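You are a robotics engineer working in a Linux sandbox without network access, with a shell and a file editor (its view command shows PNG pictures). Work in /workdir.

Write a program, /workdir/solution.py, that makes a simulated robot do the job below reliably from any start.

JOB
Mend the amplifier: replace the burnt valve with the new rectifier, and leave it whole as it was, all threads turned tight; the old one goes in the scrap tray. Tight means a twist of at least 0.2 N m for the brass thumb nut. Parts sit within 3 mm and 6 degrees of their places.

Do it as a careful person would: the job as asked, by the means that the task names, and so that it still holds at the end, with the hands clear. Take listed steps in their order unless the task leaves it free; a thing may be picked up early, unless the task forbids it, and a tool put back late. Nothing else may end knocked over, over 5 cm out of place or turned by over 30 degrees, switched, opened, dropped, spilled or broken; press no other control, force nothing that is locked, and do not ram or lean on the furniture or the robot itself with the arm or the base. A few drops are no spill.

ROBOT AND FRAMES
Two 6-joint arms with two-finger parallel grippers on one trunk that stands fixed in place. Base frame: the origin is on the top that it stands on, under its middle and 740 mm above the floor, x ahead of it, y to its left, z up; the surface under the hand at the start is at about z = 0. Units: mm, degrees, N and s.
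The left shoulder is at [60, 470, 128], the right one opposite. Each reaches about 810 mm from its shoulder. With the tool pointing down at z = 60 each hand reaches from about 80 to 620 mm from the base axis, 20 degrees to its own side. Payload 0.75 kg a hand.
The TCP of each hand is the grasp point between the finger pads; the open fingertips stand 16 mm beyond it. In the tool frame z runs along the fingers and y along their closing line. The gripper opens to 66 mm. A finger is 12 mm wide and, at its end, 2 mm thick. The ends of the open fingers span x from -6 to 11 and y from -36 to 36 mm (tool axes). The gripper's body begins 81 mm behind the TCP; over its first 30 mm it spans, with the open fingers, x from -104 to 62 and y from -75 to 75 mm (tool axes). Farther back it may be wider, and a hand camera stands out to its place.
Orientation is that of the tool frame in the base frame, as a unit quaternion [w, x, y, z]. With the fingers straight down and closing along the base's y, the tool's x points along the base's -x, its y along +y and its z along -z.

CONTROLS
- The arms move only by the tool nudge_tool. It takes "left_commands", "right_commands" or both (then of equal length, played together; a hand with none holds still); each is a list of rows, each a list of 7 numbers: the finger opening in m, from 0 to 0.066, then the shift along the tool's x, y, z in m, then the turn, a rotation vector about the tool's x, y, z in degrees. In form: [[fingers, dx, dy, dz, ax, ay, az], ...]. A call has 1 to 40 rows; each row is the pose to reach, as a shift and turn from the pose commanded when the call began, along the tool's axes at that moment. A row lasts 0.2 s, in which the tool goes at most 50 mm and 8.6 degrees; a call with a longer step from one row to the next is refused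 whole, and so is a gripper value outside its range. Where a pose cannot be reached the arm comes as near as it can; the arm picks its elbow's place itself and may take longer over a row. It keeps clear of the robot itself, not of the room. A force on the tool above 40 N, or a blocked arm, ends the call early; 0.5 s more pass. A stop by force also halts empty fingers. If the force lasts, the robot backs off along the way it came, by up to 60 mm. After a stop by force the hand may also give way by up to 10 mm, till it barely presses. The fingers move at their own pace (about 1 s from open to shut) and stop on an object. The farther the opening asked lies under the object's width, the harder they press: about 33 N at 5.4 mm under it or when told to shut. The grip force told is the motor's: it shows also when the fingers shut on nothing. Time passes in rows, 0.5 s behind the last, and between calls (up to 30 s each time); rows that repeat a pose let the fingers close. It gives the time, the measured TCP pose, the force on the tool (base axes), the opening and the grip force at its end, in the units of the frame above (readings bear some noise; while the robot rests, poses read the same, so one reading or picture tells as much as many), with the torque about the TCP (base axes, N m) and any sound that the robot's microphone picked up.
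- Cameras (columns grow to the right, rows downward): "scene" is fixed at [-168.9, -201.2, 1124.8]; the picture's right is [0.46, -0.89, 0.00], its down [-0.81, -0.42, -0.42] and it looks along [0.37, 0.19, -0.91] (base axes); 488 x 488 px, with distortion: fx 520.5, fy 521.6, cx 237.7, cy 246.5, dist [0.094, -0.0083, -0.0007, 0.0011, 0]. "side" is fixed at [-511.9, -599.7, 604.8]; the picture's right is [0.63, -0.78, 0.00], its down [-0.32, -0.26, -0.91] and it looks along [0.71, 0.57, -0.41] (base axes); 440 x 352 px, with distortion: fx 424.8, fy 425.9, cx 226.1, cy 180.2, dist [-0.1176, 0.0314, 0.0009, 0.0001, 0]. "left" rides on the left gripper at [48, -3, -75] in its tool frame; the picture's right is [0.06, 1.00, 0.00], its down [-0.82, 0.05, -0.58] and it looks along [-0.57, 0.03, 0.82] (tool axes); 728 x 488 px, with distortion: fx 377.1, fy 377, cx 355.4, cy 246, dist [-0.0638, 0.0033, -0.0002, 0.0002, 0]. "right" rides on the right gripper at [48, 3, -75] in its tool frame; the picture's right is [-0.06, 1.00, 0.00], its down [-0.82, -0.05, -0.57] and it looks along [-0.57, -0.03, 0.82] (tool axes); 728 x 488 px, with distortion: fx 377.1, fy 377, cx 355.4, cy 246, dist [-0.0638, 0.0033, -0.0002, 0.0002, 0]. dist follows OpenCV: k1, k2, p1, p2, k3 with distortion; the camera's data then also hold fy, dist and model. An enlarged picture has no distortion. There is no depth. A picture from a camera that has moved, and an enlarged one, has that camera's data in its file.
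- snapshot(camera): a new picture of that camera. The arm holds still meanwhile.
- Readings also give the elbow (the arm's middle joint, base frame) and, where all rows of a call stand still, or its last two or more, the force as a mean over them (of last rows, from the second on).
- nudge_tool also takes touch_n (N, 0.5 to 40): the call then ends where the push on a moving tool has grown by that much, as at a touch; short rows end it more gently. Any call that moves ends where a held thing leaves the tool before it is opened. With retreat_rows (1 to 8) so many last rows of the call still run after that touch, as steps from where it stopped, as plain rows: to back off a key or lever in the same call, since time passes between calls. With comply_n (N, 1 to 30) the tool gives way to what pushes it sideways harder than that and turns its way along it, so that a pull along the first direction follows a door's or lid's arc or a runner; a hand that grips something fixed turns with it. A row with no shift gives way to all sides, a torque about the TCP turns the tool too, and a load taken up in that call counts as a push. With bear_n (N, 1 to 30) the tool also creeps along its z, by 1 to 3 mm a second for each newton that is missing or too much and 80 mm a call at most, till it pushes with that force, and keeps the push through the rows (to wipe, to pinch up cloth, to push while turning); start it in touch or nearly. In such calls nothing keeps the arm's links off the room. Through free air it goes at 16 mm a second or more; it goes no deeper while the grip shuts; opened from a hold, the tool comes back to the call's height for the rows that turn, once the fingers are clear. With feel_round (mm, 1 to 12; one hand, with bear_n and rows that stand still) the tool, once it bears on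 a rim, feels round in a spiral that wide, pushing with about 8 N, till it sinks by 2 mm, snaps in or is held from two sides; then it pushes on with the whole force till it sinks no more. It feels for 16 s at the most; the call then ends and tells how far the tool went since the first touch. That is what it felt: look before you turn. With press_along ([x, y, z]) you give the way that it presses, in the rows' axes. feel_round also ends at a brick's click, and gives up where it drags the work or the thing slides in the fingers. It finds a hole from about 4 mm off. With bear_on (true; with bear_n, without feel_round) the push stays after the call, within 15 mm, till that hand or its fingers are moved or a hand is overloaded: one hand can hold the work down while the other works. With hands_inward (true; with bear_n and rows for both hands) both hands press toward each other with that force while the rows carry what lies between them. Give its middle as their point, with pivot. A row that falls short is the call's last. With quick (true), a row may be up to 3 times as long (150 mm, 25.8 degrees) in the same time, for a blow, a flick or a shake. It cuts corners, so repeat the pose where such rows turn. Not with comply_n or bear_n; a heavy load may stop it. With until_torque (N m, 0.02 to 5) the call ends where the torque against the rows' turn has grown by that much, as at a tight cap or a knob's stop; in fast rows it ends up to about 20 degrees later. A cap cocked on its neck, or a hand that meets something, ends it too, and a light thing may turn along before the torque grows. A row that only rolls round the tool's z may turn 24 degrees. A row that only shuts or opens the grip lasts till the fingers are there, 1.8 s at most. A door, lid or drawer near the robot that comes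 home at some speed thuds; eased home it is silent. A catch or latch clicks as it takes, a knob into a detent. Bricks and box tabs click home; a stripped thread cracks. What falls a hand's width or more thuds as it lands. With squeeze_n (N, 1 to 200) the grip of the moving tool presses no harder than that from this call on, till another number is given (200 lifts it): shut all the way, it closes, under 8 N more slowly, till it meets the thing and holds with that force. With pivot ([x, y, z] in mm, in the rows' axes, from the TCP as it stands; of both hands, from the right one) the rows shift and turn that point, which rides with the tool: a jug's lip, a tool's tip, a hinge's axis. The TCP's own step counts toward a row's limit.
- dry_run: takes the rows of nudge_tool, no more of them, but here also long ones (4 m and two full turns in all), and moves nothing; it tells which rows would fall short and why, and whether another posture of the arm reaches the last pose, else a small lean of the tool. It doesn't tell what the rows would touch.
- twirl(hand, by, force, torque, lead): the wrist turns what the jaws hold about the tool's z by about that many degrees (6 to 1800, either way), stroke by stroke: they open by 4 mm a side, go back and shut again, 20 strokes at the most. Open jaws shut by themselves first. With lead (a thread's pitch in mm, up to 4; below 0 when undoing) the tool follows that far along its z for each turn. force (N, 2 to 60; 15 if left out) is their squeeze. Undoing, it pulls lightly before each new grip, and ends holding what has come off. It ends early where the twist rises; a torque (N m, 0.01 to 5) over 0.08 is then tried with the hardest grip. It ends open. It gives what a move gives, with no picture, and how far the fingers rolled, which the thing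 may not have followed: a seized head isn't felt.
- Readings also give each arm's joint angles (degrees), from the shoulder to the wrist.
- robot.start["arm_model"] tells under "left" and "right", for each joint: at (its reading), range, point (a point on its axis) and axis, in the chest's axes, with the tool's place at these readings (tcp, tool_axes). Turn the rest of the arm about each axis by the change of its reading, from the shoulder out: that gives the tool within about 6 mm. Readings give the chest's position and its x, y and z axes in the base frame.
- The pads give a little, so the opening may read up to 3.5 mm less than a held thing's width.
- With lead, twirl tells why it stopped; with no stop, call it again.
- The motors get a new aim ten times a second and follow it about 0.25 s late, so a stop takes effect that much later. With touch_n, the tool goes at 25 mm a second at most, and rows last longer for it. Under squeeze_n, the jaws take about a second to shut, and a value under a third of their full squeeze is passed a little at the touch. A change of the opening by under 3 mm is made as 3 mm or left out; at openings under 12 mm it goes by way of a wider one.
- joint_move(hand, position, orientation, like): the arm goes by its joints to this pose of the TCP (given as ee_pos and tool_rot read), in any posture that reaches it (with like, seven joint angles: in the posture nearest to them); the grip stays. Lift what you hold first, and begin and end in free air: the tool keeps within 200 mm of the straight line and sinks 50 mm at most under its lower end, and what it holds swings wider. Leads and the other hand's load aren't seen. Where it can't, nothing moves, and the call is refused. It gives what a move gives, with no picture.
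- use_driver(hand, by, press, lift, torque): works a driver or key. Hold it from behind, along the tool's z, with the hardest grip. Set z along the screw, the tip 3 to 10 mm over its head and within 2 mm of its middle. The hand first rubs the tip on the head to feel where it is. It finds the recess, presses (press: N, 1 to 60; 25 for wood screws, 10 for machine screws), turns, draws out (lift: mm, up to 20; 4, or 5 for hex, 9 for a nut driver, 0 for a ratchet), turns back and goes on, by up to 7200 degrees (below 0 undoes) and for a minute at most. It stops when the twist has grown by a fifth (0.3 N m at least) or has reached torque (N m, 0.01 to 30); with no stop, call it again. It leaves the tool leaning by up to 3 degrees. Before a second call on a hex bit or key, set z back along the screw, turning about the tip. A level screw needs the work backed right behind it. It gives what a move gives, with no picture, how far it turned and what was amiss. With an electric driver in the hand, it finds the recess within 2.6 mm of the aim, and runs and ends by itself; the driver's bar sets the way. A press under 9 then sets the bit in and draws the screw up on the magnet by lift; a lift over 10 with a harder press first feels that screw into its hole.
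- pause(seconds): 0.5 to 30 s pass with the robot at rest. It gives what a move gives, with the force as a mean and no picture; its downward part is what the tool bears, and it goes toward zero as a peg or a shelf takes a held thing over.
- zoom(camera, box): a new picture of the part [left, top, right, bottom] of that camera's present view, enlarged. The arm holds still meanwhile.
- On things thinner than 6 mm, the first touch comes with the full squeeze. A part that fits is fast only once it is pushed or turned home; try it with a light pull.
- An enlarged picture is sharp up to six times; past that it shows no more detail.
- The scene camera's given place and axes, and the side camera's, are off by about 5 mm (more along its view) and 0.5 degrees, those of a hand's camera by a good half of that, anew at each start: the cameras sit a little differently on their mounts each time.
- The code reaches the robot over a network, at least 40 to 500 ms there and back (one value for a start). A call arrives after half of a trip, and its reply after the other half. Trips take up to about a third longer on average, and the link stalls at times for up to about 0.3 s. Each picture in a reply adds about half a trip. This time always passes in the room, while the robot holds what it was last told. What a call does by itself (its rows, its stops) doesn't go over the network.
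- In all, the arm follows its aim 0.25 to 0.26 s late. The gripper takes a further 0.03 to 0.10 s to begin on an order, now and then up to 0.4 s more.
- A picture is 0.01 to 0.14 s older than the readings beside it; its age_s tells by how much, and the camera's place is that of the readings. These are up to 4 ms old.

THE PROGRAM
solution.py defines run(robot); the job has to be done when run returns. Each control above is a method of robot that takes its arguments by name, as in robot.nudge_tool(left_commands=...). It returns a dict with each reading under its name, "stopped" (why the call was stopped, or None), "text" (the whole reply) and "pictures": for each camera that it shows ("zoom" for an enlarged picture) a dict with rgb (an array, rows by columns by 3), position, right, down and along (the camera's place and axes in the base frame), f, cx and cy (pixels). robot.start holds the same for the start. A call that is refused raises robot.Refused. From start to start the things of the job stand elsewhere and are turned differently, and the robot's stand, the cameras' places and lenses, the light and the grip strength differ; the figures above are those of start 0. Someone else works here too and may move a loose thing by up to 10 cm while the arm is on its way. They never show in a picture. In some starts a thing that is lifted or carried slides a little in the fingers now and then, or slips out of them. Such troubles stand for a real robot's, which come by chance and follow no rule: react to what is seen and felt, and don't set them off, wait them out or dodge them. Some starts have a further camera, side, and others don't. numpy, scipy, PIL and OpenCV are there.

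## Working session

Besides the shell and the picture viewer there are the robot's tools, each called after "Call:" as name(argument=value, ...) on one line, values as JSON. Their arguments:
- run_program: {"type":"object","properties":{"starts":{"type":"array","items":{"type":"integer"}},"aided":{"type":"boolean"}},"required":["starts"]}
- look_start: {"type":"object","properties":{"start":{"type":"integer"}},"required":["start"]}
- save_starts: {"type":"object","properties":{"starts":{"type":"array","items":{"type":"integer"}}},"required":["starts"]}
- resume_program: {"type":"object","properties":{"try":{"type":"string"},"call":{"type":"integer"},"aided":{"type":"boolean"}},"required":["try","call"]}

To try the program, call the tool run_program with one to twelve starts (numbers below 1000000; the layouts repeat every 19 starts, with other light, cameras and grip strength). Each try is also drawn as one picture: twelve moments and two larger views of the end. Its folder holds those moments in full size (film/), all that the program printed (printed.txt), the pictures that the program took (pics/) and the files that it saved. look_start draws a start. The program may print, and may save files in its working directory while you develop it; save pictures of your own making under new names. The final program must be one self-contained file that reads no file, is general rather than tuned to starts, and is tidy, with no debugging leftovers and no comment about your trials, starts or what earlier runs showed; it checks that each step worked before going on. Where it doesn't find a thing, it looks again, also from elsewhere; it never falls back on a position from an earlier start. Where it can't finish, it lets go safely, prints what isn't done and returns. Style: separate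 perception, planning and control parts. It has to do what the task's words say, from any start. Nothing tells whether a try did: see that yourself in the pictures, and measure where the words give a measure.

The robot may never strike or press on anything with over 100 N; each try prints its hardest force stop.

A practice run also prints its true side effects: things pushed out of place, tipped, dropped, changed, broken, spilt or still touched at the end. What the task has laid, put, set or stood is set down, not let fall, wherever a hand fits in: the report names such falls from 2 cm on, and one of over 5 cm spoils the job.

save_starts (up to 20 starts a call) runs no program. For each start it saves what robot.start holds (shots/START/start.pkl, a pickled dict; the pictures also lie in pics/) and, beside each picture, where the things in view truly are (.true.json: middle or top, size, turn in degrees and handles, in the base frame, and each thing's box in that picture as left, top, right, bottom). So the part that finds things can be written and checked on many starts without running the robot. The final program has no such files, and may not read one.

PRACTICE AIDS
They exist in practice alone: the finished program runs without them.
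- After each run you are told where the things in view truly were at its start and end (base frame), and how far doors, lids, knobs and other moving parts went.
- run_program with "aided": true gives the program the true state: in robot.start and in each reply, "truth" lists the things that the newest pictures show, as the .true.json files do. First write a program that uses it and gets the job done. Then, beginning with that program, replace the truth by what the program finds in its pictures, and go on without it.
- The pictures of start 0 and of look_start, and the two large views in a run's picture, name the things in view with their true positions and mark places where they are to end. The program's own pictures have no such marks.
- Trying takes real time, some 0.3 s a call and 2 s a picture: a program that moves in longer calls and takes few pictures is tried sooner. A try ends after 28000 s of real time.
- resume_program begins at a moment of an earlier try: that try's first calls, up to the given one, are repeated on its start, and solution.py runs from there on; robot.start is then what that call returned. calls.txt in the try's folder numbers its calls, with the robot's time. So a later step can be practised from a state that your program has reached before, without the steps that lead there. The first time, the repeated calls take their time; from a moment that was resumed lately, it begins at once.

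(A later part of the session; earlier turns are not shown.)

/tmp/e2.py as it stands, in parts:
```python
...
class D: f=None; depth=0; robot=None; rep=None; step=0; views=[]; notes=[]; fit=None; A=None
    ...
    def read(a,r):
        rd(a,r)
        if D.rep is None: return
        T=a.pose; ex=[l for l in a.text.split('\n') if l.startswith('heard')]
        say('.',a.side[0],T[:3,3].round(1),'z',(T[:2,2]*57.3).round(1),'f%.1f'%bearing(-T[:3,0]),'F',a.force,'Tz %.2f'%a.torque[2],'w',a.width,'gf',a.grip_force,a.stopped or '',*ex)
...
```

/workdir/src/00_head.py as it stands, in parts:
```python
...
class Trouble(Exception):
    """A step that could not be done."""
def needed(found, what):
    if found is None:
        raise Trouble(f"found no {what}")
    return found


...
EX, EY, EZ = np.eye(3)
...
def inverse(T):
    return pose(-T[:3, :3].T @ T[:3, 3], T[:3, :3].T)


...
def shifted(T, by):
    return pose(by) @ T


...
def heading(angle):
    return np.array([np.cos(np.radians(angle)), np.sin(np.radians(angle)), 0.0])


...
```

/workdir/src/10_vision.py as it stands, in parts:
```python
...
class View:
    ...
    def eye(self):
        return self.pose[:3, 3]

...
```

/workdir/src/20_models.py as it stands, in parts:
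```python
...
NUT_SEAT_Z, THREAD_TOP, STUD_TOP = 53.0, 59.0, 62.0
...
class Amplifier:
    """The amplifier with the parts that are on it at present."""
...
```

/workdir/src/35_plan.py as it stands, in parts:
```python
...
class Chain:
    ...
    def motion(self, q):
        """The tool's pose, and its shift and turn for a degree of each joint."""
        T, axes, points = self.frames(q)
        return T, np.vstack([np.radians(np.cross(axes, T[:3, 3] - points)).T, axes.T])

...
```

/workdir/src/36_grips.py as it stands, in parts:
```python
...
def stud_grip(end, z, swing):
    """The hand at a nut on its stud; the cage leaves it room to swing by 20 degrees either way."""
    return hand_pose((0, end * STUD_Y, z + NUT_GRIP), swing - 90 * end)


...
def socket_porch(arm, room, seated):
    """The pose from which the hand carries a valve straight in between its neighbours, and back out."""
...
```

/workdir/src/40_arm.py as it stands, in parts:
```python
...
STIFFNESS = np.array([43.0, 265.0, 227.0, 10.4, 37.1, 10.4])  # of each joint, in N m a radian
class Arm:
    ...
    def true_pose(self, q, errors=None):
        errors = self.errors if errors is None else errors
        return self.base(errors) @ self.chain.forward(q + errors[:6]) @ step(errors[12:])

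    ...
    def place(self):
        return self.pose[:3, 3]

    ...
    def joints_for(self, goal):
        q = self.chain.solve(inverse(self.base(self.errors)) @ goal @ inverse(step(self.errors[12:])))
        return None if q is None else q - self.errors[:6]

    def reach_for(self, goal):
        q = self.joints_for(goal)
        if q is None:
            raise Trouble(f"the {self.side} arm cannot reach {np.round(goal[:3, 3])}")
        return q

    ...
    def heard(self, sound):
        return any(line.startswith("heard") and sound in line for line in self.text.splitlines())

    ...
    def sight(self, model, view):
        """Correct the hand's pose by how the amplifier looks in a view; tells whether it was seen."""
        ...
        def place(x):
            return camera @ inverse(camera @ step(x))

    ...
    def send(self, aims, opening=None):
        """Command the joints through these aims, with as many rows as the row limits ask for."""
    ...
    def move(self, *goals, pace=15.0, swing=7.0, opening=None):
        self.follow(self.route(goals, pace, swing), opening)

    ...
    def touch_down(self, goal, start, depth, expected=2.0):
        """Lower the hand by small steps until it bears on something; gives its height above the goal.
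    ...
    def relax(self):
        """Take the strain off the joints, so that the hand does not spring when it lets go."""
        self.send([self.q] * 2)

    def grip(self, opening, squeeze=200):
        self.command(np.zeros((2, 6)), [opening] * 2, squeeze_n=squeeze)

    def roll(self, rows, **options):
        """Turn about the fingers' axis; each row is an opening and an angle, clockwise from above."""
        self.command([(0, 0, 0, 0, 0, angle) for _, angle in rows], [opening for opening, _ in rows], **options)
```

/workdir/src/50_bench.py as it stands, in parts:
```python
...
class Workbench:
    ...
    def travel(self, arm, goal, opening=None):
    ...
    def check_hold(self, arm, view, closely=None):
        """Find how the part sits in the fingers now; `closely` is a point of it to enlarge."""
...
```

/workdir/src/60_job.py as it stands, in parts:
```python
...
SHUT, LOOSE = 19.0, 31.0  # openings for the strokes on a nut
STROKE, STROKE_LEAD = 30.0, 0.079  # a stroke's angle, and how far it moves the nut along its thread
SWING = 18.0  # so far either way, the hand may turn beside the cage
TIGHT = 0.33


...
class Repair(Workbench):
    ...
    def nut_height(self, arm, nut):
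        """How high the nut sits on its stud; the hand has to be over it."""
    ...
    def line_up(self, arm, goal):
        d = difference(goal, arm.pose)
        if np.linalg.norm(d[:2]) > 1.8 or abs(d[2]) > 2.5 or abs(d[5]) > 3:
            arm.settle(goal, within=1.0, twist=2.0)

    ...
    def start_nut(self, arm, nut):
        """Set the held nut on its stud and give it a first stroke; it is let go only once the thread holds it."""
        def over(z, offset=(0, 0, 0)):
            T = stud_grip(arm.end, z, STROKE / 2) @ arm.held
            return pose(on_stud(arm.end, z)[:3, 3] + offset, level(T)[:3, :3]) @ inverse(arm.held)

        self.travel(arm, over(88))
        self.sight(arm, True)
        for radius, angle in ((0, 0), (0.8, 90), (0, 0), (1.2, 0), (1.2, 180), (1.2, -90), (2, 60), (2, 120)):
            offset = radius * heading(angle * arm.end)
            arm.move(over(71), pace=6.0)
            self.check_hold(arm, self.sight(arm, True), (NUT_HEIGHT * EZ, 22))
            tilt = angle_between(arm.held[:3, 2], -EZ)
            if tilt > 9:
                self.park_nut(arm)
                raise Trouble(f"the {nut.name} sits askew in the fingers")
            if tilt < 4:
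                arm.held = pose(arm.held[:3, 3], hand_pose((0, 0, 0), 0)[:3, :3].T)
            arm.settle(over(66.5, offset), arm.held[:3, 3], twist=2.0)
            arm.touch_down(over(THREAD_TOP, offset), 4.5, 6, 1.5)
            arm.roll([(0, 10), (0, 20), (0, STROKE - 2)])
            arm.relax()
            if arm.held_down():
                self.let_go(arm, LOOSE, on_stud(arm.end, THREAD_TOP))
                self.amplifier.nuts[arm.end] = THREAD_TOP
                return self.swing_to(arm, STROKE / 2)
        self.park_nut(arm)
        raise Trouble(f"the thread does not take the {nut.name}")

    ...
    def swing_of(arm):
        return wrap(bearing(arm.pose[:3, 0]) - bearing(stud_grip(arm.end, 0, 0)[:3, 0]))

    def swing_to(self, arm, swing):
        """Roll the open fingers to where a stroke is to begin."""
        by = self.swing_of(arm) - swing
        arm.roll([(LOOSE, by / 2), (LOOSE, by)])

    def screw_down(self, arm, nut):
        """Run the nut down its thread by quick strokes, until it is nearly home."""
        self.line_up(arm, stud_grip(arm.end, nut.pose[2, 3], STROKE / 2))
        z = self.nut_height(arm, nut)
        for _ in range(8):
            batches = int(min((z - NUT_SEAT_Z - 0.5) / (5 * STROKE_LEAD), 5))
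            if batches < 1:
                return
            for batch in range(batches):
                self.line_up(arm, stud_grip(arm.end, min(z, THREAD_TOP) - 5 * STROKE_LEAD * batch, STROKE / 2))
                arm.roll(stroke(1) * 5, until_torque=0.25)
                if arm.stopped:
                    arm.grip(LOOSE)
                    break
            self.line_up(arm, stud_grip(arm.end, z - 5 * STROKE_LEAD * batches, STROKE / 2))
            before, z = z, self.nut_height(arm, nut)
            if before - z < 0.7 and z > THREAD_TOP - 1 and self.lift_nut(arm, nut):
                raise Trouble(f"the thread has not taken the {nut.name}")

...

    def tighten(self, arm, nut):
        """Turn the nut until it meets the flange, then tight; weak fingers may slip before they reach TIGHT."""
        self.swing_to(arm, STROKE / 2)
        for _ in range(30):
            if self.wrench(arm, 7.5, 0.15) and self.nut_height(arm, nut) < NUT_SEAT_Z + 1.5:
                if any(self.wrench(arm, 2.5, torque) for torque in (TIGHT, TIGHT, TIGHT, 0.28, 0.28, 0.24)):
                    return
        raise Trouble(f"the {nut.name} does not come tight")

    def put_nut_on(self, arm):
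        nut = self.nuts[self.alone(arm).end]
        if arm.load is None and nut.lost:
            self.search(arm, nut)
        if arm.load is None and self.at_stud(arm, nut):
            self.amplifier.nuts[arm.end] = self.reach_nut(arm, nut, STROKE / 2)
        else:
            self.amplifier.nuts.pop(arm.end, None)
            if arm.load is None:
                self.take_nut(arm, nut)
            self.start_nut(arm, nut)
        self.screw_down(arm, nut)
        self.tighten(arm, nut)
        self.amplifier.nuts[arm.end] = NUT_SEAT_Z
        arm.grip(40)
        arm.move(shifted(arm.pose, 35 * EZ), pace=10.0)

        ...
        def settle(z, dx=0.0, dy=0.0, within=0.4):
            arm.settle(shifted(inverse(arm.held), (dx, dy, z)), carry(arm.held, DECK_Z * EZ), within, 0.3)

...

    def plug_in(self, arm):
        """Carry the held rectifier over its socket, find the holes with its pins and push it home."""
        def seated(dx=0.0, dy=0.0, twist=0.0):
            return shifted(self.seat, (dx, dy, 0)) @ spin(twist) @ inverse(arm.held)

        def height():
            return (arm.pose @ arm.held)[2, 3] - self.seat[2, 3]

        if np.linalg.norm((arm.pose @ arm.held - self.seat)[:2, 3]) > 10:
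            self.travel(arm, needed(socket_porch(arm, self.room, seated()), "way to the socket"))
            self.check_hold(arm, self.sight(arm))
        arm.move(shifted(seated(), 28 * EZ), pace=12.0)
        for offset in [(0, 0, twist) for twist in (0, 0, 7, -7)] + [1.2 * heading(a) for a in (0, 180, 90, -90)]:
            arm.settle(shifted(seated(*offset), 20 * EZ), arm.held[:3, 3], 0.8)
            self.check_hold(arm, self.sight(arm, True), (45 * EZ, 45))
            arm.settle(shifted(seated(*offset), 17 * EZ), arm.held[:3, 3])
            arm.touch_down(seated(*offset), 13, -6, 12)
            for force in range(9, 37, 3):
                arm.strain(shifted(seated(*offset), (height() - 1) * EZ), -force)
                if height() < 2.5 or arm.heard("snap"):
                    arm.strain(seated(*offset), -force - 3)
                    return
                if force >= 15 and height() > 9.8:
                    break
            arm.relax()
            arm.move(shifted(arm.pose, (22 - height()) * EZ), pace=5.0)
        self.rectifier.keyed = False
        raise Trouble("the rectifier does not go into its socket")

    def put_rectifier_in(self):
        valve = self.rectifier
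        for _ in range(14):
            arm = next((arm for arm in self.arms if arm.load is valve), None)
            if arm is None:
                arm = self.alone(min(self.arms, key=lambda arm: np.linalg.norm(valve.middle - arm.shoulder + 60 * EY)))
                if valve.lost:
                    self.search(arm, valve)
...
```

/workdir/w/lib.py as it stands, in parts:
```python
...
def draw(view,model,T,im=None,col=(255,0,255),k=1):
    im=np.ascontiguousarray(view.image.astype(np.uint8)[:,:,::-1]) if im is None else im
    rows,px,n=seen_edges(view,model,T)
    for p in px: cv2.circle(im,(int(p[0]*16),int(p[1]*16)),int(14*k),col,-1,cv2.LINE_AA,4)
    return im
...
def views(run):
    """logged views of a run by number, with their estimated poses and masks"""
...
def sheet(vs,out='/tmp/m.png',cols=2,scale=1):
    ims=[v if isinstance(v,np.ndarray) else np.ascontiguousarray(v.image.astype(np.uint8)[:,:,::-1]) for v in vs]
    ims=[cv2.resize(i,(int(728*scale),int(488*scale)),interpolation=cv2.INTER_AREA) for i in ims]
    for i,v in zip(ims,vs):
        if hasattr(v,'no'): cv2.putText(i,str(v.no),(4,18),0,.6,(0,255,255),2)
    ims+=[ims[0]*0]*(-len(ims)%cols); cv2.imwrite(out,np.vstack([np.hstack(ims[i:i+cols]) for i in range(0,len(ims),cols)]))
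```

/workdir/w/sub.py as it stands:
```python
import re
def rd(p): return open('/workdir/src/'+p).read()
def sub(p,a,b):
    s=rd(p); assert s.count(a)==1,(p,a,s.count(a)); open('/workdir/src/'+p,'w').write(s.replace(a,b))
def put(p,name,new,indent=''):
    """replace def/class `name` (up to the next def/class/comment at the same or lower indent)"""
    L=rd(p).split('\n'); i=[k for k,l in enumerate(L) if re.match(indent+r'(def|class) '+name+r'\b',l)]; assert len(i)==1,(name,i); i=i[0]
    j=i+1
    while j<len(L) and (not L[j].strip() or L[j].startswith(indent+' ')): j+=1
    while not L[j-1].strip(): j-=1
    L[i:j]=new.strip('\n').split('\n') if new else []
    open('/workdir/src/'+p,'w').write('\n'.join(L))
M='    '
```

```bash
cd /workdir && cat > w/wr.py <<'E'
import sys,glob,re
for run in sorted(sum((glob.glob('/workdir/runs/'+g) for g in sys.argv[1:]),[])):
    txt=open(run+'/log.txt').read(); out={'L':[],'R':[]}
    for seg in txt.split('>wrench')[1:]:
        seg,rest=seg.split('=wrench')[:2] if '=wrench' in seg else (seg,'')
        m=re.match(r' +(\w) (\S+) (\S+)',seg); a=m.group(1)
        rows=re.findall(r'\. [lr] \[(.*?)\] z .*? f(\S+) F .*? Tz (\S+) w (\S+) gf (\S+) ?(.*)',seg)
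        k=[i for i,r in enumerate(rows) if float(r[3])<27.5 and float(r[4])>8]
        if len(k)<2: continue
        g,r=rows[k[0]],rows[k[1]]; off=90 if a=='L' else -90
        out[a].append('%s[%d>%d z%.0f T%s>%s w%s%s]'%(m.group(3)[1:],round(float(g[1])+off),round(float(r[1])+off),float(g[0].split()[2]),g[2].replace('0.','.'),r[2].replace('0.','.'),g[3],'!' if 'torque' in r[5] else ''))
    for a in 'RL':
        if out[a]: print(run[-11:].replace('start',''),a,len(out[a]),' '.join(out[a][-int(5):]))
E
python3 w/wr.py '034_*' '042_*'; grep -n ">wrench" -A7 runs/042_*/log.txt | sed -n 17,70p | cut -c1-170
```

```text
034_67 R 43 .15[17>-13 z74 T-.06>.06 w24.2] .15[17>-12 z75 T.04>.16 w22.6] .15[-12>-18 z75 T-.02>.20 w22.6] .15[12>2 z75 T-.15>-.03 w24.2!] .33[3>-1 z74 T-.05>-.18 w23.8!]
034_67 L 20 .15[14>-16 z74 T-.08>.08 w23.0] .15[14>-15 z75 T-.07>.12 w23.4] .15[14>-5 z75 T-.04>-.26 w24.6!] .33[-5>-18 z75 T.13>.05 w24.6] .33[11>4 z75 T.00>-.07 w23.0!]
034_68 R 23 .15[13>-17 z73 T-.09>.10 w22.8] .15[13>-16 z73 T-.07>.11 w23.7] .15[13>-16 z73 T-.07>.16 w24.4] .15[13>-1 z73 T-.09>-.34 w22.8!] .33[0>-13 z73 T.02>-.19 w22.7!]
034_68 L 21 .33[0>-17 z75 T.18>.47 w22.7] .33[12>-16 z75 T-.16>.34 w24.4] .33[13>-16 z75 T-.12>.34 w24.4] .28[14>-14 z75 T.14>.33 w24.1] .28[15>9 z75 T.02>-.10 w23.7!]
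034_74 R 34 .15[18>-12 z72 T-.04>.09 w24.3] .15[15>-8 z72 T.00>-.26 w22.7!] .33[-8>-17 z71 T.02>.28 w22.7] .33[12>-17 z71 T.07>.37 w24.3] .33[13>9 z72 T.03>.02 w23.7!]
034_74 L 2 .15[16>-6 z72 T.08>-.40 w23.0!] .33[-5>-16 z72 T.05>.00 w22.7!]
034_75 R 18 .15[11>-17 z72 T-.12>.15 w22.8] .15[13>-17 z72 T-.06>.12 w23.8] .15[13>-17 z72 T-.14>.14 w24.4] .15[13>-4 z72 T-.04>-.32 w22.8!] .33[-3>-15 z73 T.01>-.22 w22.8!]
034_75 L 14 .15[15>-14 z71 T-.15>.14 w24.1] .15[15>-14 z71 T-.16>.14 w22.8] .15[15>6 z71 T-.12>-.18 w24.1!] .33[6>-17 z71 T-.08>.23 w24.1] .33[12>-13 z71 T-.13>-.10 w23.8!]
034_76 R 16 .15[15>-15 z73 T.08>.15 w22.8] .15[15>-15 z71 T-.07>.07 w23.8] .15[13>-17 z71 T.04>.10 w23.8] .15[13>-8 z73 T.01>-.15 w23.1!] .33[-7>-16 z74 T.06>-.15 w22.8!]
034_76 L 12 .15[15>-14 z72 T.07>.17 w23.1] .15[15>4 z71 T.00>-.22 w24.5!] .33[5>-17 z72 T.01>.38 w24.5] .33[12>-17 z72 T-.16>.13 w23.1] .33[13>-15 z72 T-.08>.02 w23.8!]
034_77 R 18 .15[16>-13 z75 T-.04>.11 w22.8] .15[16>-13 z75 T.02>.11 w24.1] .15[17>-13 z74 T-.10>.13 w23.8] .15[17>-7 z71 T-.02>-.18 w22.8!] .33[-6>-15 z72 T-.10>-.22 w22.8!]
034_77 L 9 .15[15>-15 z74 T-.10>.03 w23.4] .15[15>-14 z74 T-.02>.10 w23.4] .15[15>-14 z74 T-.10>.04 w24.1] .15[15>3 z74 T.03>-.30 w22.8!] .33[4>-6 z74 T.05>-.14 w22.8!]
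034_79 R 9 .15[16>-14 z74 T-.13>.12 w23.8] .15[16>-13 z74 T-.04>.14 w23.5] .15[16>-11 z74 T-.01>-.22 w24.5!] .33[-10>-17 z71 T.02>.13 w24.5] .33[12>-2 z72 T-.07>-.22 w23.2!]
034_79 L 9 .15[16>-13 z75 T-.08>.14 w23.0] .15[16>-14 z75 T-.02>.03 w23.5] .15[16>-3 z75 T-.07>-.28 w24.5!] .33[-2>-18 z75 T.14>.08 w24.5] .33[12>3 z75 T.00>-.13 w23.2!]
034_80 R 30 .15[16>-14 z75 T-.03>.09 w22.7] .15[16>-12 z75 T-.04>-.04 w23.8!] .33[18>-11 z75 T.01>.26 w24.2] .33[-11>-17 z75 T-.09>.26 w22.7] .33[13>-9 z75 T.00>-.09 w24.2!]
034_80 L 2 .15[15>12 z72 T-.13>-.30 w22.7!] .33[13>1 z72 T-.01>-.10 w22.7!]
034_81 R 29 .15[17>-12 z71 T.03>.19 w23.7] .15[17>-6 z71 T-.10>-.24 w24.3!] .33[-6>-17 z71 T-.14>.32 w22.8] .33[13>-16 z71 T.05>.30 w24.3] .33[13>-15 z71 T-.04>-.02 w24.0!]
034_81 L 15 .15[-12>-18 z74 T-.07>.15 w23.7] .15[12>-17 z74 T-.07>.11 w24.3] .15[12>-5 z74 T-.11>-.28 w22.8!] .33[-4>-17 z74 T.03>.30 w22.8] .33[12>-13 z74 T-.09>-.19 w24.0!]
034_82 R 18 .15[17>-13 z73 T-.12>.08 w24.4] .15[17>-12 z73 T-.07>.10 w22.8] .15[17>-12 z73 T-.08>.01 w23.9!] .33[-12>-17 z73 T.03>.28 w23.9] .33[12>-13 z73 T-.15>-.12 w24.4!]
034_82 L 8 .33[-10>-17 z72 T.12>.31 w23.2] .33[12>-17 z72 T-.01>.35 w24.4] .33[13>-16 z72 T.01>.29 w24.4] .28[14>-15 z72 T-.03>.35 w24.4] .28[14>11 z72 T-.06>-.32 w24.4!]
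034_83 R 29 .15[13>-16 z72 T-.05>.11 w24.1] .15[13>-16 z72 T-.10>.14 w23.8] .15[13>4 z72 T-.05>-.12 w23.8!] .33[4>-17 z72 T.10>.36 w23.1] .33[12>-1 z72 T-.08>-.18 w23.4!]
034_83 L 11 .15[16>-13 z75 T-.08>.14 w23.8] .15[17>-13 z74 T-.09>.12 w24.4] .15[17>-12 z74 T-.10>.19 w22.8] .15[17>4 z74 T.08>-.08 w23.8!] .33[4>0 z74 T.03>-.10 w23.8!]
042_76 L 12 .22[18>16 z75 T-.06>-.12 w24.1!] .22[17>14 z75 T-.03>-.19 w24.1!] .22[15>13 z75 T.06>-.23 w24.1!] .22[13>11 z75 T-.09>-.23 w24.1!] .22[11>-13 z74 T.00>-.23 w24.5!]
183- 912  1814  . l [  0.4 111.1  74.7] z [ 0.5 -0.2] f-91.5 F [ 0.2  1.5 -0.5] Tz -0.21 w 22.8 gf 33.0 stopped in row 8 (left hand): the torque grew by the amount asked;
184- 913  1815  . l [  0.4 111.1  74.7] z [ 0.5 -0.2] f-91.4 F [-0.9  1.1 -0.2] Tz -0.14 w 22.8 gf 32.9 
185- 914  1817  . l [  0.3 111.5  74.7] z [ 0.5 -0.1] f-91.1 F [-0.3  2.3 -0.5] Tz -0.12 w 30.8 gf 0.0 
186- 915  1818  . l [  0.3 111.4  74.8] z [ 0.5 -0.1] f-91.1 F [ 0.1  1.9 -0.4] Tz -0.09 w 30.8 gf 0.0 
187- 915  1818 =wrench -> True  
188- 916  1818 TELL wrench True from 14 21/z59
189: 916  1818 >wrench  L 2.50 0.22
190- 917  1819  . l [  0.4 111.4  74.8] z [ 0.5 -0.1] f-91.1 F [-0.1 -1.4  0.4] Tz 0.03 w 22.8 gf 33.2 
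191- 918  1822  . l [  0.3 111.1  74.8] z [ 0.4 -0.1] f-98.4 F [-0.1  2.1 -0.3] Tz -0.23 w 22.8 gf 33.0 stopped in row 4 (left hand): the torque grew by the amount asked;
192- 919  1823  . l [  0.3 111.1  74.8] z [ 0.4 -0.1] f-98.3 F [-0.3  0.7  0.3] Tz -0.18 w 22.8 gf 32.7 
193- 920  1824  . l [  0.2 111.5  74.8] z [0.4 0. ] f-98.0 F [-0.3  2.9 -1.2] Tz -0.08 w 30.8 gf 0.0 
194- 921  1825  . l [  0.2 111.4  74.8] z [0.4 0. ] f-98.1 F [-0.2  1.1 -0.7] Tz -0.09 w 30.8 gf 0.2 
195- 921  1825 =wrench -> True  
196- 922  1825 TELL wrench True from -1 16/z59
197: 922  1825 >wrench  L 2.50 0.22
198- 923  1826  . l [  0.3 111.3  74.8] z [ 0.3 -0. ] f-98.0 F [-0.2 -1.8  0.4] Tz 0.02 w 22.8 gf 33.2 
199- 924  1828  . l [  0.3 111.6  74.9] z [0.3 0. ] f-100.0 F [-0.1  2.8 -0.4] Tz -0.28 w 22.8 gf 32.9 stopped in row 3 (left hand): the torque grew by the amount asked; 
200- 925  1829  . l [  0.3 111.6  74.9] z [ 0.3 -0. ] f-99.8 F [ 0.9  1.8 -0.6] Tz -0.21 w 22.8 gf 32.7 
201- 926  1830  . l [ -0.2 110.9  74.8] z [ 0.2 -0.1] f-99.7 F [ 0.1 -2.4  0.1] Tz 0.06 w 30.8 gf 0.1 
202- 927  1831  . l [ -0.2 110.9  74.8] z [ 0.2 -0.1] f-99.7 F [ 0.  -1.4 -0.1] Tz 0.06 w 30.8 gf 0.1 
203- 927  1831 =wrench -> True  
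204- 928  1831 TELL wrench True from -8 14/z59
205: 928  1831 >wrench  L 2.50 0.22
206- 929  1833  . l [  0.4 110.9  74.8] z [ 0.3 -0.2] f-99.7 F [ 0.1  1.  -0.9] Tz -0.04 w 22.8 gf 32.6 
207- 930  1834  . l [  0.4 111.1  74.8] z [ 0.3 -0.1] f-101.2 F [-0.2  1.7  0.8] Tz -0.31 w 22.8 gf 33.3 stopped in row 3 (left hand): the torque grew by the amount asked
208- 931  1835  . l [  0.4 111.1  74.8] z [ 0.3 -0.1] f-101.0 F [0.2 3.  0.2] Tz -0.21 w 22.8 gf 33.3 
209- 932  1836  . l [ -0.3 110.7  74.7] z [ 0.1 -0.2] f-100.9 F [ 0.5 -1.2  0.6] Tz 0.08 w 30.8 gf 0.1 
210- 933  1837  . l [ -0.2 110.7  74.7] z [ 0.1 -0.2] f-100.9 F [-0.1 -2.2 -0.1] Tz 0.05 w 30.8 gf 0.1 
211- 933  1837 =wrench -> True  
212- 934  1837 TELL wrench True from -10 12/z59
213: 934  1837 >wrench  L 2.50 0.22
214- 935  1839  . l [  0.2 110.6  74.6] z [ 0.2 -0.2] f-100.9 F [-0.4  0.  -0.7] Tz 0.01 w 22.8 gf 33.2 
215- 936  1840  . l [  0.3 110.7  74.6] z [ 0.2 -0.2] f-102.7 F [ 0.4  2.6 -0.2] Tz -0.25 w 22.8 gf 32.8 stopped in row 3 (left hand): the torque grew by the amount asked
216- 937  1841  . l [  0.3 110.8  74.6] z [ 0.2 -0.1] f-102.4 F [0.1 3.1 0.5] Tz -0.17 w 22.8 gf 33.5 
217- 938  1842  . l [ -0.2 110.7  74.7] z [ 0.  -0.2] f-102.3 F [-0.1 -1.9  0.5] Tz -0.11 w 30.8 gf 0.1 
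218- 939  1843  . l [  0.6 112.1  74.7] z [0.2 0.1] f-72.7 F [-0.4  3.3 -1.1] Tz -0.14 w 30.8 gf 0.1 
219- 939  1843 =wrench -> True  
220- 940  1843 TELL wrench True from -11 12/z59
221: 940  1843 >wrench  L 2.50 0.22
222- 941  1845  . l [  0.3 112.   74.7] z [0.2 0. ] f-72.3 F [-0.1 -1.   2.5] Tz -0.06 w 24.1 gf 32.8 
223- 942  1846  . l [ -0.  112.9  74.7] z [-0.   0.2] f-73.5 F [-0.3  1.5 -0.3] Tz -0.12 w 24.1 gf 33.3 stopped in row 3 (left hand): the torque grew by the amount asked;
224- 943  1847  . l [ -0.  112.9  74.7] z [-0.   0.2] f-73.4 F [-0.3  2.6  0.1] Tz -0.07 w 24.1 gf 32.1 
225- 944  1848  . l [ -0.5 112.8  74.7] z [-0.2  0.2] f-73.3 F [-1.6  1.3 -0.3] Tz 0.06 w 31.1 gf 0.1 
226- 945  1849  . l [ -0.5 112.7  74.7] z [-0.3  0.2] f-73.3 F [-0.8  1.1  0.3] Tz 0.05 w 31.1 gf 0.2 
227- 945  1849 =wrench -> True  
228- 946  1849 TELL wrench True from 17 11/z59
229: 946  1849 >wrench  L 2.50 0.22
230- 947  1851  . l [  0.1 112.9  74.6] z [-0.1  0.2] f-73.3 F [-0.2 -0.8  1.5] Tz -0.03 w 24.1 gf 33.3 
231- 948  1852  . l [ -0.1 113.5  74.9] z [-0.2  0.4] f-75.6 F [1.5 1.9 0.5] Tz -0.19 w 24.1 gf 33.1 stopped in row 3 (left hand): the torque grew by the amount asked; th
232- 949  1853  . l [ -0.1 113.5  74.9] z [-0.2  0.4] f-75.5 F [-0.2  2.4 -0.5] Tz -0.14 w 24.1 gf 32.5 
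233- 950  1854  . l [  0.3 113.2  75. ] z [-0.1  0.3] f-75.0 F [ 0.5 -0.3  0.2] Tz -0.07 w 31.1 gf 0.1 
234- 951  1856  . l [ -0.3 112.6  74.7] z [-0.2  0.2] f-75.4 F [ 0.4 -3.9 -0.5] Tz 0.04 w 31.1 gf 0.0 
235- 951  1856 =wrench -> True  
236- 952  1856 TELL wrench True from 17 11/z59
```

```bash
cd /workdir && cp -r src src_034 && cat > /tmp/ed1.py <<'E'
exec(open('/workdir/w/sub.py').read())
put('40_arm.py','strain','''
    def strain(self, goal, force, straight=0.0, twist=0.0):
        """Aim past a pose by as much as makes the soft joints give this upward force there.

        With `straight` near 1 the force is less pure, but the hand springs straight up if it comes free.
        With `twist` the hand also rolls so far either way.
        """
        q = self.reach_for(goal)
        torques = np.degrees(self.chain.motion(q)[1][2]) * force / 1000
        pure = q + np.degrees(torques / STIFFNESS)
        upright = self.joints_for(shifted(goal, (self.true_pose(pure)[2, 3] - goal[2, 3]) * EZ))
        aim = pure if upright is None else pure + straight * (upright - pure)
        shares = (0, 0.5, 1, 0.5, 0, -0.5, -1, -0.5, 0, 0) if twist else (0, 0)
        self.send([aim + share * twist * np.eye(6)[5] for share in shares])
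''',M)
sub('60_job.py','''SWING = 18.0  # so far either way, the hand may turn beside the cage
TIGHT = 0.33
''','''SWING = 13.0  # so far either way, the hand turns without touching the cage
FIRM = 0.3  # the twist that a nut is tightened to, if the fingers do not slip first
# The force and the twist to and fro of each push on the rectifier.
PUSHES = [(9, 0), (14, 2), (14, 4), (16, 7), (19, 4), (22, 7)] + [(force, 2) for force in range(25, 41, 3)]
''')
put('60_job.py','wrench','''
    def begin_stroke(self, arm, swing, opening):
        """Roll the open fingers to where a stroke on the seated nut begins, clear of the flange, and shut them."""
        by = self.swing_of(arm) - swing
        arm.roll([(LOOSE, by / 2), (LOOSE, by)])
        self.line_up(arm, stud_grip(arm.end, NUT_SEAT_Z + 2, swing))
        arm.grip(opening)

    def meets_flange(self, arm):
        """One clockwise stroke; True if something resists it."""
        self.begin_stroke(arm, STROKE / 2, 0)
        arm.roll([(0, share * STROKE) for share in (0.25, 0.5, 0.75, 1, 1)], until_torque=0.15)
        met = bool(arm.stopped)
        if met:
            arm.relax()
        arm.grip(LOOSE)
        return met

    def wrench(self, arm, opening, enough):
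        """A clockwise stroke by small steps, until two of them take `enough` twist; gives the twists, sorted."""
        self.begin_stroke(arm, SWING, opening)
        twists = []
        while len(twists) < 2 or (len(twists) < 12 and self.swing_of(arm) > 2 - SWING and twists[-2] < enough):
            arm.roll([(opening, 3)] * 2)
            twists = sorted(twists + [arm.torque[2]])
        arm.relax()
        arm.grip(LOOSE)
        return np.array(twists)
''',M)
put('60_job.py','tighten','''
    def tighten(self, arm, nut):
        """Turn the nut until it meets the flange, then tight.  The wrist's own friction is felt with open fingers."""
        friction = np.median(self.wrench(arm, LOOSE, np.inf))
        for _ in range(60):
            if not self.meets_flange(arm):
                continue
            for accepted in (FIRM, FIRM, 0.27, 0.27, 0.24, 0.24, 0.21, 0.21):
                twist = self.wrench(arm, 0, friction + FIRM)[-2] - friction
                if twist >= accepted and self.nut_height(arm, nut) < NUT_SEAT_Z + 2.5:
                    return
                if twist < 0.1:
                    break
        raise Trouble(f"the {nut.name} does not come tight")
''',M)
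put('60_job.py','swing_to','',M)
sub('60_job.py','''                self.amplifier.nuts[arm.end] = THREAD_TOP
                return self.swing_to(arm, STROKE / 2)
''','''                self.amplifier.nuts[arm.end] = THREAD_TOP
                return self.swing_to(arm, STROKE / 2)
''')
sub('60_job.py','''    def screw_down(self''','''    def swing_to(self, arm, swing):
        """Roll the open fingers to where a stroke is to begin."""
        by = self.swing_of(arm) - swing
        arm.roll([(LOOSE, by / 2), (LOOSE, by)])

    def screw_down(self''')
put('60_job.py','begin_stroke','''
    def begin_stroke(self, arm, swing, opening):
        """Take the nut near its seat, with the fingertips well clear of the flange."""
        self.swing_to(arm, swing)
        self.line_up(arm, stud_grip(arm.end, NUT_SEAT_Z + 2, swing))
        arm.grip(opening)
''',M)
sub('60_job.py','abs(d[2]) > 2.5 or','abs(d[2]) > 2 or')
put('60_job.py','plug_in','''
    def plug_in(self, arm):
        """Carry the held rectifier over its socket, find the holes with its pins and push it home."""
        def seated(offset=(0, 0, 0)):
            return shifted(self.seat, offset) @ inverse(arm.held)

        if np.linalg.norm((arm.pose @ arm.held - self.seat)[:2, 3]) > 10:
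            self.travel(arm, needed(socket_porch(arm, self.room, seated()), "way to the socket"))
            self.check_hold(arm, self.sight(arm))
        arm.move(shifted(seated(), 28 * EZ), pace=12.0)
        for offset in [np.zeros(3)] * 2 + [1.2 * heading(angle) for angle in (0, 180, 90, -90)]:
            arm.settle(seated(offset + 20 * EZ), arm.held[:3, 3], 0.8)
            self.check_hold(arm, self.sight(arm, True), (45 * EZ, 45))
            arm.settle(seated(offset + 17 * EZ), arm.held[:3, 3])
            arm.touch_down(seated(offset), 13, -6, 12)
            if self.push_home(arm, seated(offset)):
                return
            arm.relax()
            arm.move(shifted(arm.pose, (seated()[2, 3] + 22 - arm.place[2]) * EZ), pace=5.0)
        self.rectifier.keyed = False
        raise Trouble("the rectifier does not go into its socket")

    @staticmethod
    def push_home(arm, goal):
        """Push ever harder, and twist a little so that the pins find their holes; True once the valve is home."""
        height = arm.place[2] - goal[2, 3]
        for force, twist in PUSHES:
            arm.strain(shifted(goal, (height - 1) * EZ), -force, twist=twist if height > 7.5 else min(twist, 2))
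            height = arm.place[2] - goal[2, 3]
            if arm.heard("snap") or (height < 1.2 and force > 30):
                arm.strain(goal, -min(force + 3, 37))
                return True
            if force >= 22 and height > 9:
                break
        return False
''',M)
E
python3 /tmp/ed1.py && grep -n "swing_of\|swing_to" src/60_job.py && sed -n '/def swing_of/,/def screw_down/p' src/60_job.py; cat w/lib.py
```

```text
211:                return self.swing_to(arm, STROKE / 2)
216:    def swing_of(arm):
220:    def swing_to(self, arm, swing):
222:        by = self.swing_of(arm) - swing
246:        self.swing_to(arm, swing)
264:        while len(twists) < 2 or (len(twists) < 12 and self.swing_of(arm) > 2 - SWING and twists[-2] < enough):
    def swing_of(arm):
        return wrap(bearing(arm.pose[:3, 0]) - bearing(stud_grip(arm.end, 0, 0)[:3, 0]))


    def swing_to(self, arm, swing):
        """Roll the open fingers to where a stroke is to begin."""
        by = self.swing_of(arm) - swing
        arm.roll([(LOOSE, by / 2), (LOOSE, by)])

    def screw_down(self, arm, nut):
import glob,sys,pickle,json,os,time
src=''.join(open(f).read() for f in sorted(glob.glob('/workdir/src/*.py')))+open('/workdir/w/dev.py').read()
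exec(compile(src,'src','exec'),globals())
def load_state(f):
    n,t,k,o=pickle.load(open(f,'rb')); return _dec(o,None,{})
def load_pic(f):
    f=f[:-4] if f.endswith('.png') else f
    d=json.load(open(f+'.json')); d['rgb']=cv2.imread(f+'.png')[:,:,::-1]; return d
def draw(view,model,T,im=None,col=(255,0,255),k=1):
    im=np.ascontiguousarray(view.image.astype(np.uint8)[:,:,::-1]) if im is None else im
    rows,px,n=seen_edges(view,model,T)
    for p in px: cv2.circle(im,(int(p[0]*16),int(p[1]*16)),int(14*k),col,-1,cv2.LINE_AA,4)
    return im
sys.path.insert(0,'/workdir/w'); from mont import mont
exec(open('/workdir/w/steps.py').read())
class Fake: pass
def layout(s):
    T={}
    for f in glob.glob(f'/workdir/shots/{s}/pics/*.true.json'):
        for t in json.load(open(f))['things']: T[t['name']]=t
    st=pickle.load(open(f'/workdir/shots/{s}/start.pkl','rb')); A=np.r_[T['valve cage']['centre'][:2],0]
    arms=[Arm(None,k,st) for k in('left','right')]
    for a in arms: a.bench=pose(A)
    r=Fake(); r.truth=T; return st,T,A,arms,mkroom(r,A)
def logged(run):
    L=pickle.load(open(f'/workdir/runs/{run}/log.pkl','rb')); fs=sorted([f for f in glob.glob(f'/workdir/runs/{run}/pics/*.png') if not f.split('/')[-1].startswith('000_')],key=lambda f:int(f.split('/')[-1].split('_')[0]))
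    pos=[np.array(json.load(open(f[:-4]+'.json'))['f']) for f in fs]
    off=max(range(-1,4),key=lambda o:sum(0<=l[1]+o<len(fs) and (('zoom' in fs[l[1]+o])==('zoom' in l[0])) for l in L)+.1*o)
    out=[]
    for l in L:
        f=fs[l[1]+off]
        v=View(load_pic(f)).at(inverse(l[3])@l[2]); raw=v.at(l[2])
        for h in finger_hulls(max(l[4],0)): v=v.without(h,5*v.focal[0]/377)
        v=v.at(l[2]); v.raw=raw; v.hand=l[3]; v.tag=l[0]; v.more=l[5:]; v.file=f; out.append(v)
    return out
def views(run):
    """logged views of a run by number, with their estimated poses and masks"""
    L=pickle.load(open(f'/workdir/runs/{run}/views.pkl','rb')); fs={}
    for f in glob.glob(f'/workdir/runs/{run}/pics/*.png'):
        if not f.split('/')[-1].startswith('000_'): fs[f]=json.load(open(f[:-4]+'.json'))
    class V(dict):
        def __missing__(s,no):
            l=next(l for l in L if l['no']==no); ks=sorted(fs,key=lambda f:int(f.split('/')[-1].split('_')[0]))
            c=[f for f in ks if np.allclose(fs[f]['position'],l['pos'],atol=.06) and abs(fs[f]['f']-l['f'])<1]
            f=min(c,key=lambda f:abs(int(f.split('/')[-1].split('_')[0])-no))
            v=View(load_pic(f)).at(inverse(l['hand'])@l['pose']); shape={'valve cage':Cage(),'rectifier':Valve(''),'burnt valve':Valve('')}.get(l['load'],Nut(''))
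            for h in finger_hulls(max(l['width'],0))+([carry(l['held'],shape.points)] if l['load'] else []): v=v.without(h,5*v.focal[0]/377)
            v=v.at(l['pose']); v.l=l; v.file=f; v.no=no; s[no]=v; return v
    out=V(); out.L=L; return out
def sheet(vs,out='/tmp/m.png',cols=2,scale=1):
    ims=[v if isinstance(v,np.ndarray) else np.ascontiguousarray(v.image.astype(np.uint8)[:,:,::-1]) for v in vs]
    ims=[cv2.resize(i,(int(728*scale),int(488*scale)),interpolation=cv2.INTER_AREA) for i in ims]
    for i,v in zip(ims,vs):
        if hasattr(v,'no'): cv2.putText(i,str(v.no),(4,18),0,.6,(0,255,255),2)
    ims+=[ims[0]*0]*(-len(ims)%cols); cv2.imwrite(out,np.vstack([np.hstack(ims[i:i+cols]) for i in range(0,len(ims),cols)]))
```

```bash
cd /workdir && cat > /tmp/ed2.py <<'E'
exec(open('/workdir/w/sub.py').read())
sub('60_job.py','''0, 0)[:3, 0]))


    def swing_to''','''0, 0)[:3, 0]))

    def swing_to''')
sub('60_job.py','self.swing_of(arm) > 2 - SWING','self.swing_of(arm) > 3 - SWING')
put('60_job.py','tighten','''
    def tighten(self, arm, nut):
        """Turn the nut until it meets the flange, then tight.

        The wrist's own friction is felt with open fingers.  Weak fingers slip before the twist is
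        FIRM, so after some strokes against the flange a twist that is just TIGHT will do.
        """
        friction, resisted = np.median(self.wrench(arm, LOOSE, np.inf)), 0
        for _ in range(70):
            if resisted or self.meets_flange(arm):
                twist = self.wrench(arm, 0, friction + FIRM)[-2] - friction
                if twist >= np.interp(resisted, (1, 6), (FIRM, TIGHT)):
                    return
                resisted = resisted + 1 if twist > TIGHT / 2 else 0
                if resisted > 12:
                    break
        raise Trouble(f"the {nut.name} does not come tight")
''',M)
sub('60_job.py','''FIRM = 0.3  # the twist that a nut is tightened to, if the fingers do not slip first
''','''TIGHT, FIRM = 0.21, 0.3  # the twist that a nut has to bear, and the one that is aimed at
''')
sub('60_job.py','''        self.tighten(arm, nut)
''','''        self.tighten(arm, nut)
        if self.nut_height(arm, nut) > NUT_SEAT_Z + 2.5:
            raise Trouble(f"the {nut.name} has jammed above the flange")
''')
E
python3 /tmp/ed2.py; grep -n "sight\|pic \|RECOVER\|TROUBLE" runs/034_start78/log.txt | sed -n '1,400p' | grep -B2 -A3 "False" | head -70 | cut -c1-200
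```

```text
81:  24    62    pic 12 left zoom
130:  54   268  pic 13 left 
131:  54   268  sight L False 0.00/0 0.00/0 moved [ 0.  0.  0. -0.  0. -0.]
152:  67   285  pic 14 left 
153:  67   285  sight L False 0.47/9 0.52/11 moved [ 0.  0.  0.  0.  0. -0.]
164:  70   296   pic 15 right 
165:  70   296   sight R True 0.77/172 moved [-0.1  2.  -0.7 -0.  -0.1 -0.1]
168:  72   298    pic 16 right 
--
279: 125   543   pic 23 right 
300: 137   569  pic 24 right 
301: 137   569  sight R False 0.21/15 0.18/31 moved [ 0.  0.  0.  0. -0. -0.]
322: 150   586  pic 25 right 
323: 150   586  sight R False 0.27/53 0.27/86 moved [ 0.  0.  0. -0.  0. -0.]
331: 152   594  pic 26 right 
332: 152   594  sight R False 0.45/218 0.45/217 moved [0. 0. 0. 0. 0. 0.]
333: 152   594  !! TROUBLE the right camera does not make out the amplifier
334: 152   594 RECOVER 152: the right camera does not make out the amplifier @scrap_burnt_valve>find_burnt_valve><genexpr>><genexpr>>look_at>sight
344: 158   603  pic 27 right 
345: 158   603  sight R False 0.47/227 0.47/226 moved [ 0.  0.  0.  0. -0.  0.]
346: 158   603  !! TROUBLE the right camera does not make out the amplifier
347: 158   603 RECOVER 158: the right camera does not make out the amplifier @scrap_burnt_valve>find_burnt_valve><genexpr>><genexpr>>look_at>sight
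357: 164   612  pic 28 right 
358: 164   612  sight R False 0.46/220 0.45/217 moved [ 0.  0.  0. -0.  0.  0.]
359: 164   612  !! TROUBLE the right camera does not make out the amplifier
360: 164   612 RECOVER 164: the right camera does not make out the amplifier @scrap_burnt_valve>find_burnt_valve><genexpr>><genexpr>>look_at>sight
370: 170   621  pic 29 right 
371: 170   621  sight R False 0.45/215 0.45/215 moved [ 0.  0.  0. -0. -0.  0.]
372: 170   621  !! TROUBLE the right camera does not make out the amplifier
373: 170   621 RECOVER 170: the right camera does not make out the amplifier @scrap_burnt_valve>find_burnt_valve><genexpr>><genexpr>>look_at>sight
383: 176   630  pic 30 right 
384: 176   630  sight R False 0.42/202 0.41/199 moved [ 0.  0.  0. -0. -0.  0.]
385: 176   630  !! TROUBLE the right camera does not make out the amplifier
386: 176   630 RECOVER 176: the right camera does not make out the amplifier @scrap_burnt_valve>find_burnt_valve><genexpr>><genexpr>>look_at>sight
```

```bash
cd /workdir && cat > /tmp/v1.py <<'E'
exec(open('/workdir/w/lib.py').read())
V=views('034_start78')
ims=[]
for no in (15,24,25,26):
    v=V[no]; a=Amplifier(); a.__dict__.update(v.l['amp']); ims.append(draw(v,a,np.eye(4)))
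sheet(ims)
E
OMP_NUM_THREADS=1 python3 /tmp/v1.py; cat w/expo.py
```

```text
import cv2,glob,numpy as np,sys,os
out=[]
for d in sorted(glob.glob('/workdir/shots/*'),key=lambda d:int(d.split('/')[-1]))+['/workdir/runs/034_start78']:
    for c in('left','right','scene','side'):
        f=d+'/pics/000_%s.png'%c
        if os.path.exists(f):
            a=cv2.imread(f); hsv=cv2.cvtColor(a,cv2.COLOR_BGR2HSV); m=(hsv[...,0]>72)&(hsv[...,0]<100)&(hsv[...,1]>25)&(hsv[...,2]>35)
            out.append((c,d.split('/')[-1],int(np.median(hsv[...,2][m])) if m.any() else -1))
for c in('left','right','scene','side'):
    o=sorted((v,s) for k,s,v in out if k==c); print(c,len(o),o[:5],o[len(o)//2],o[-7:])
```

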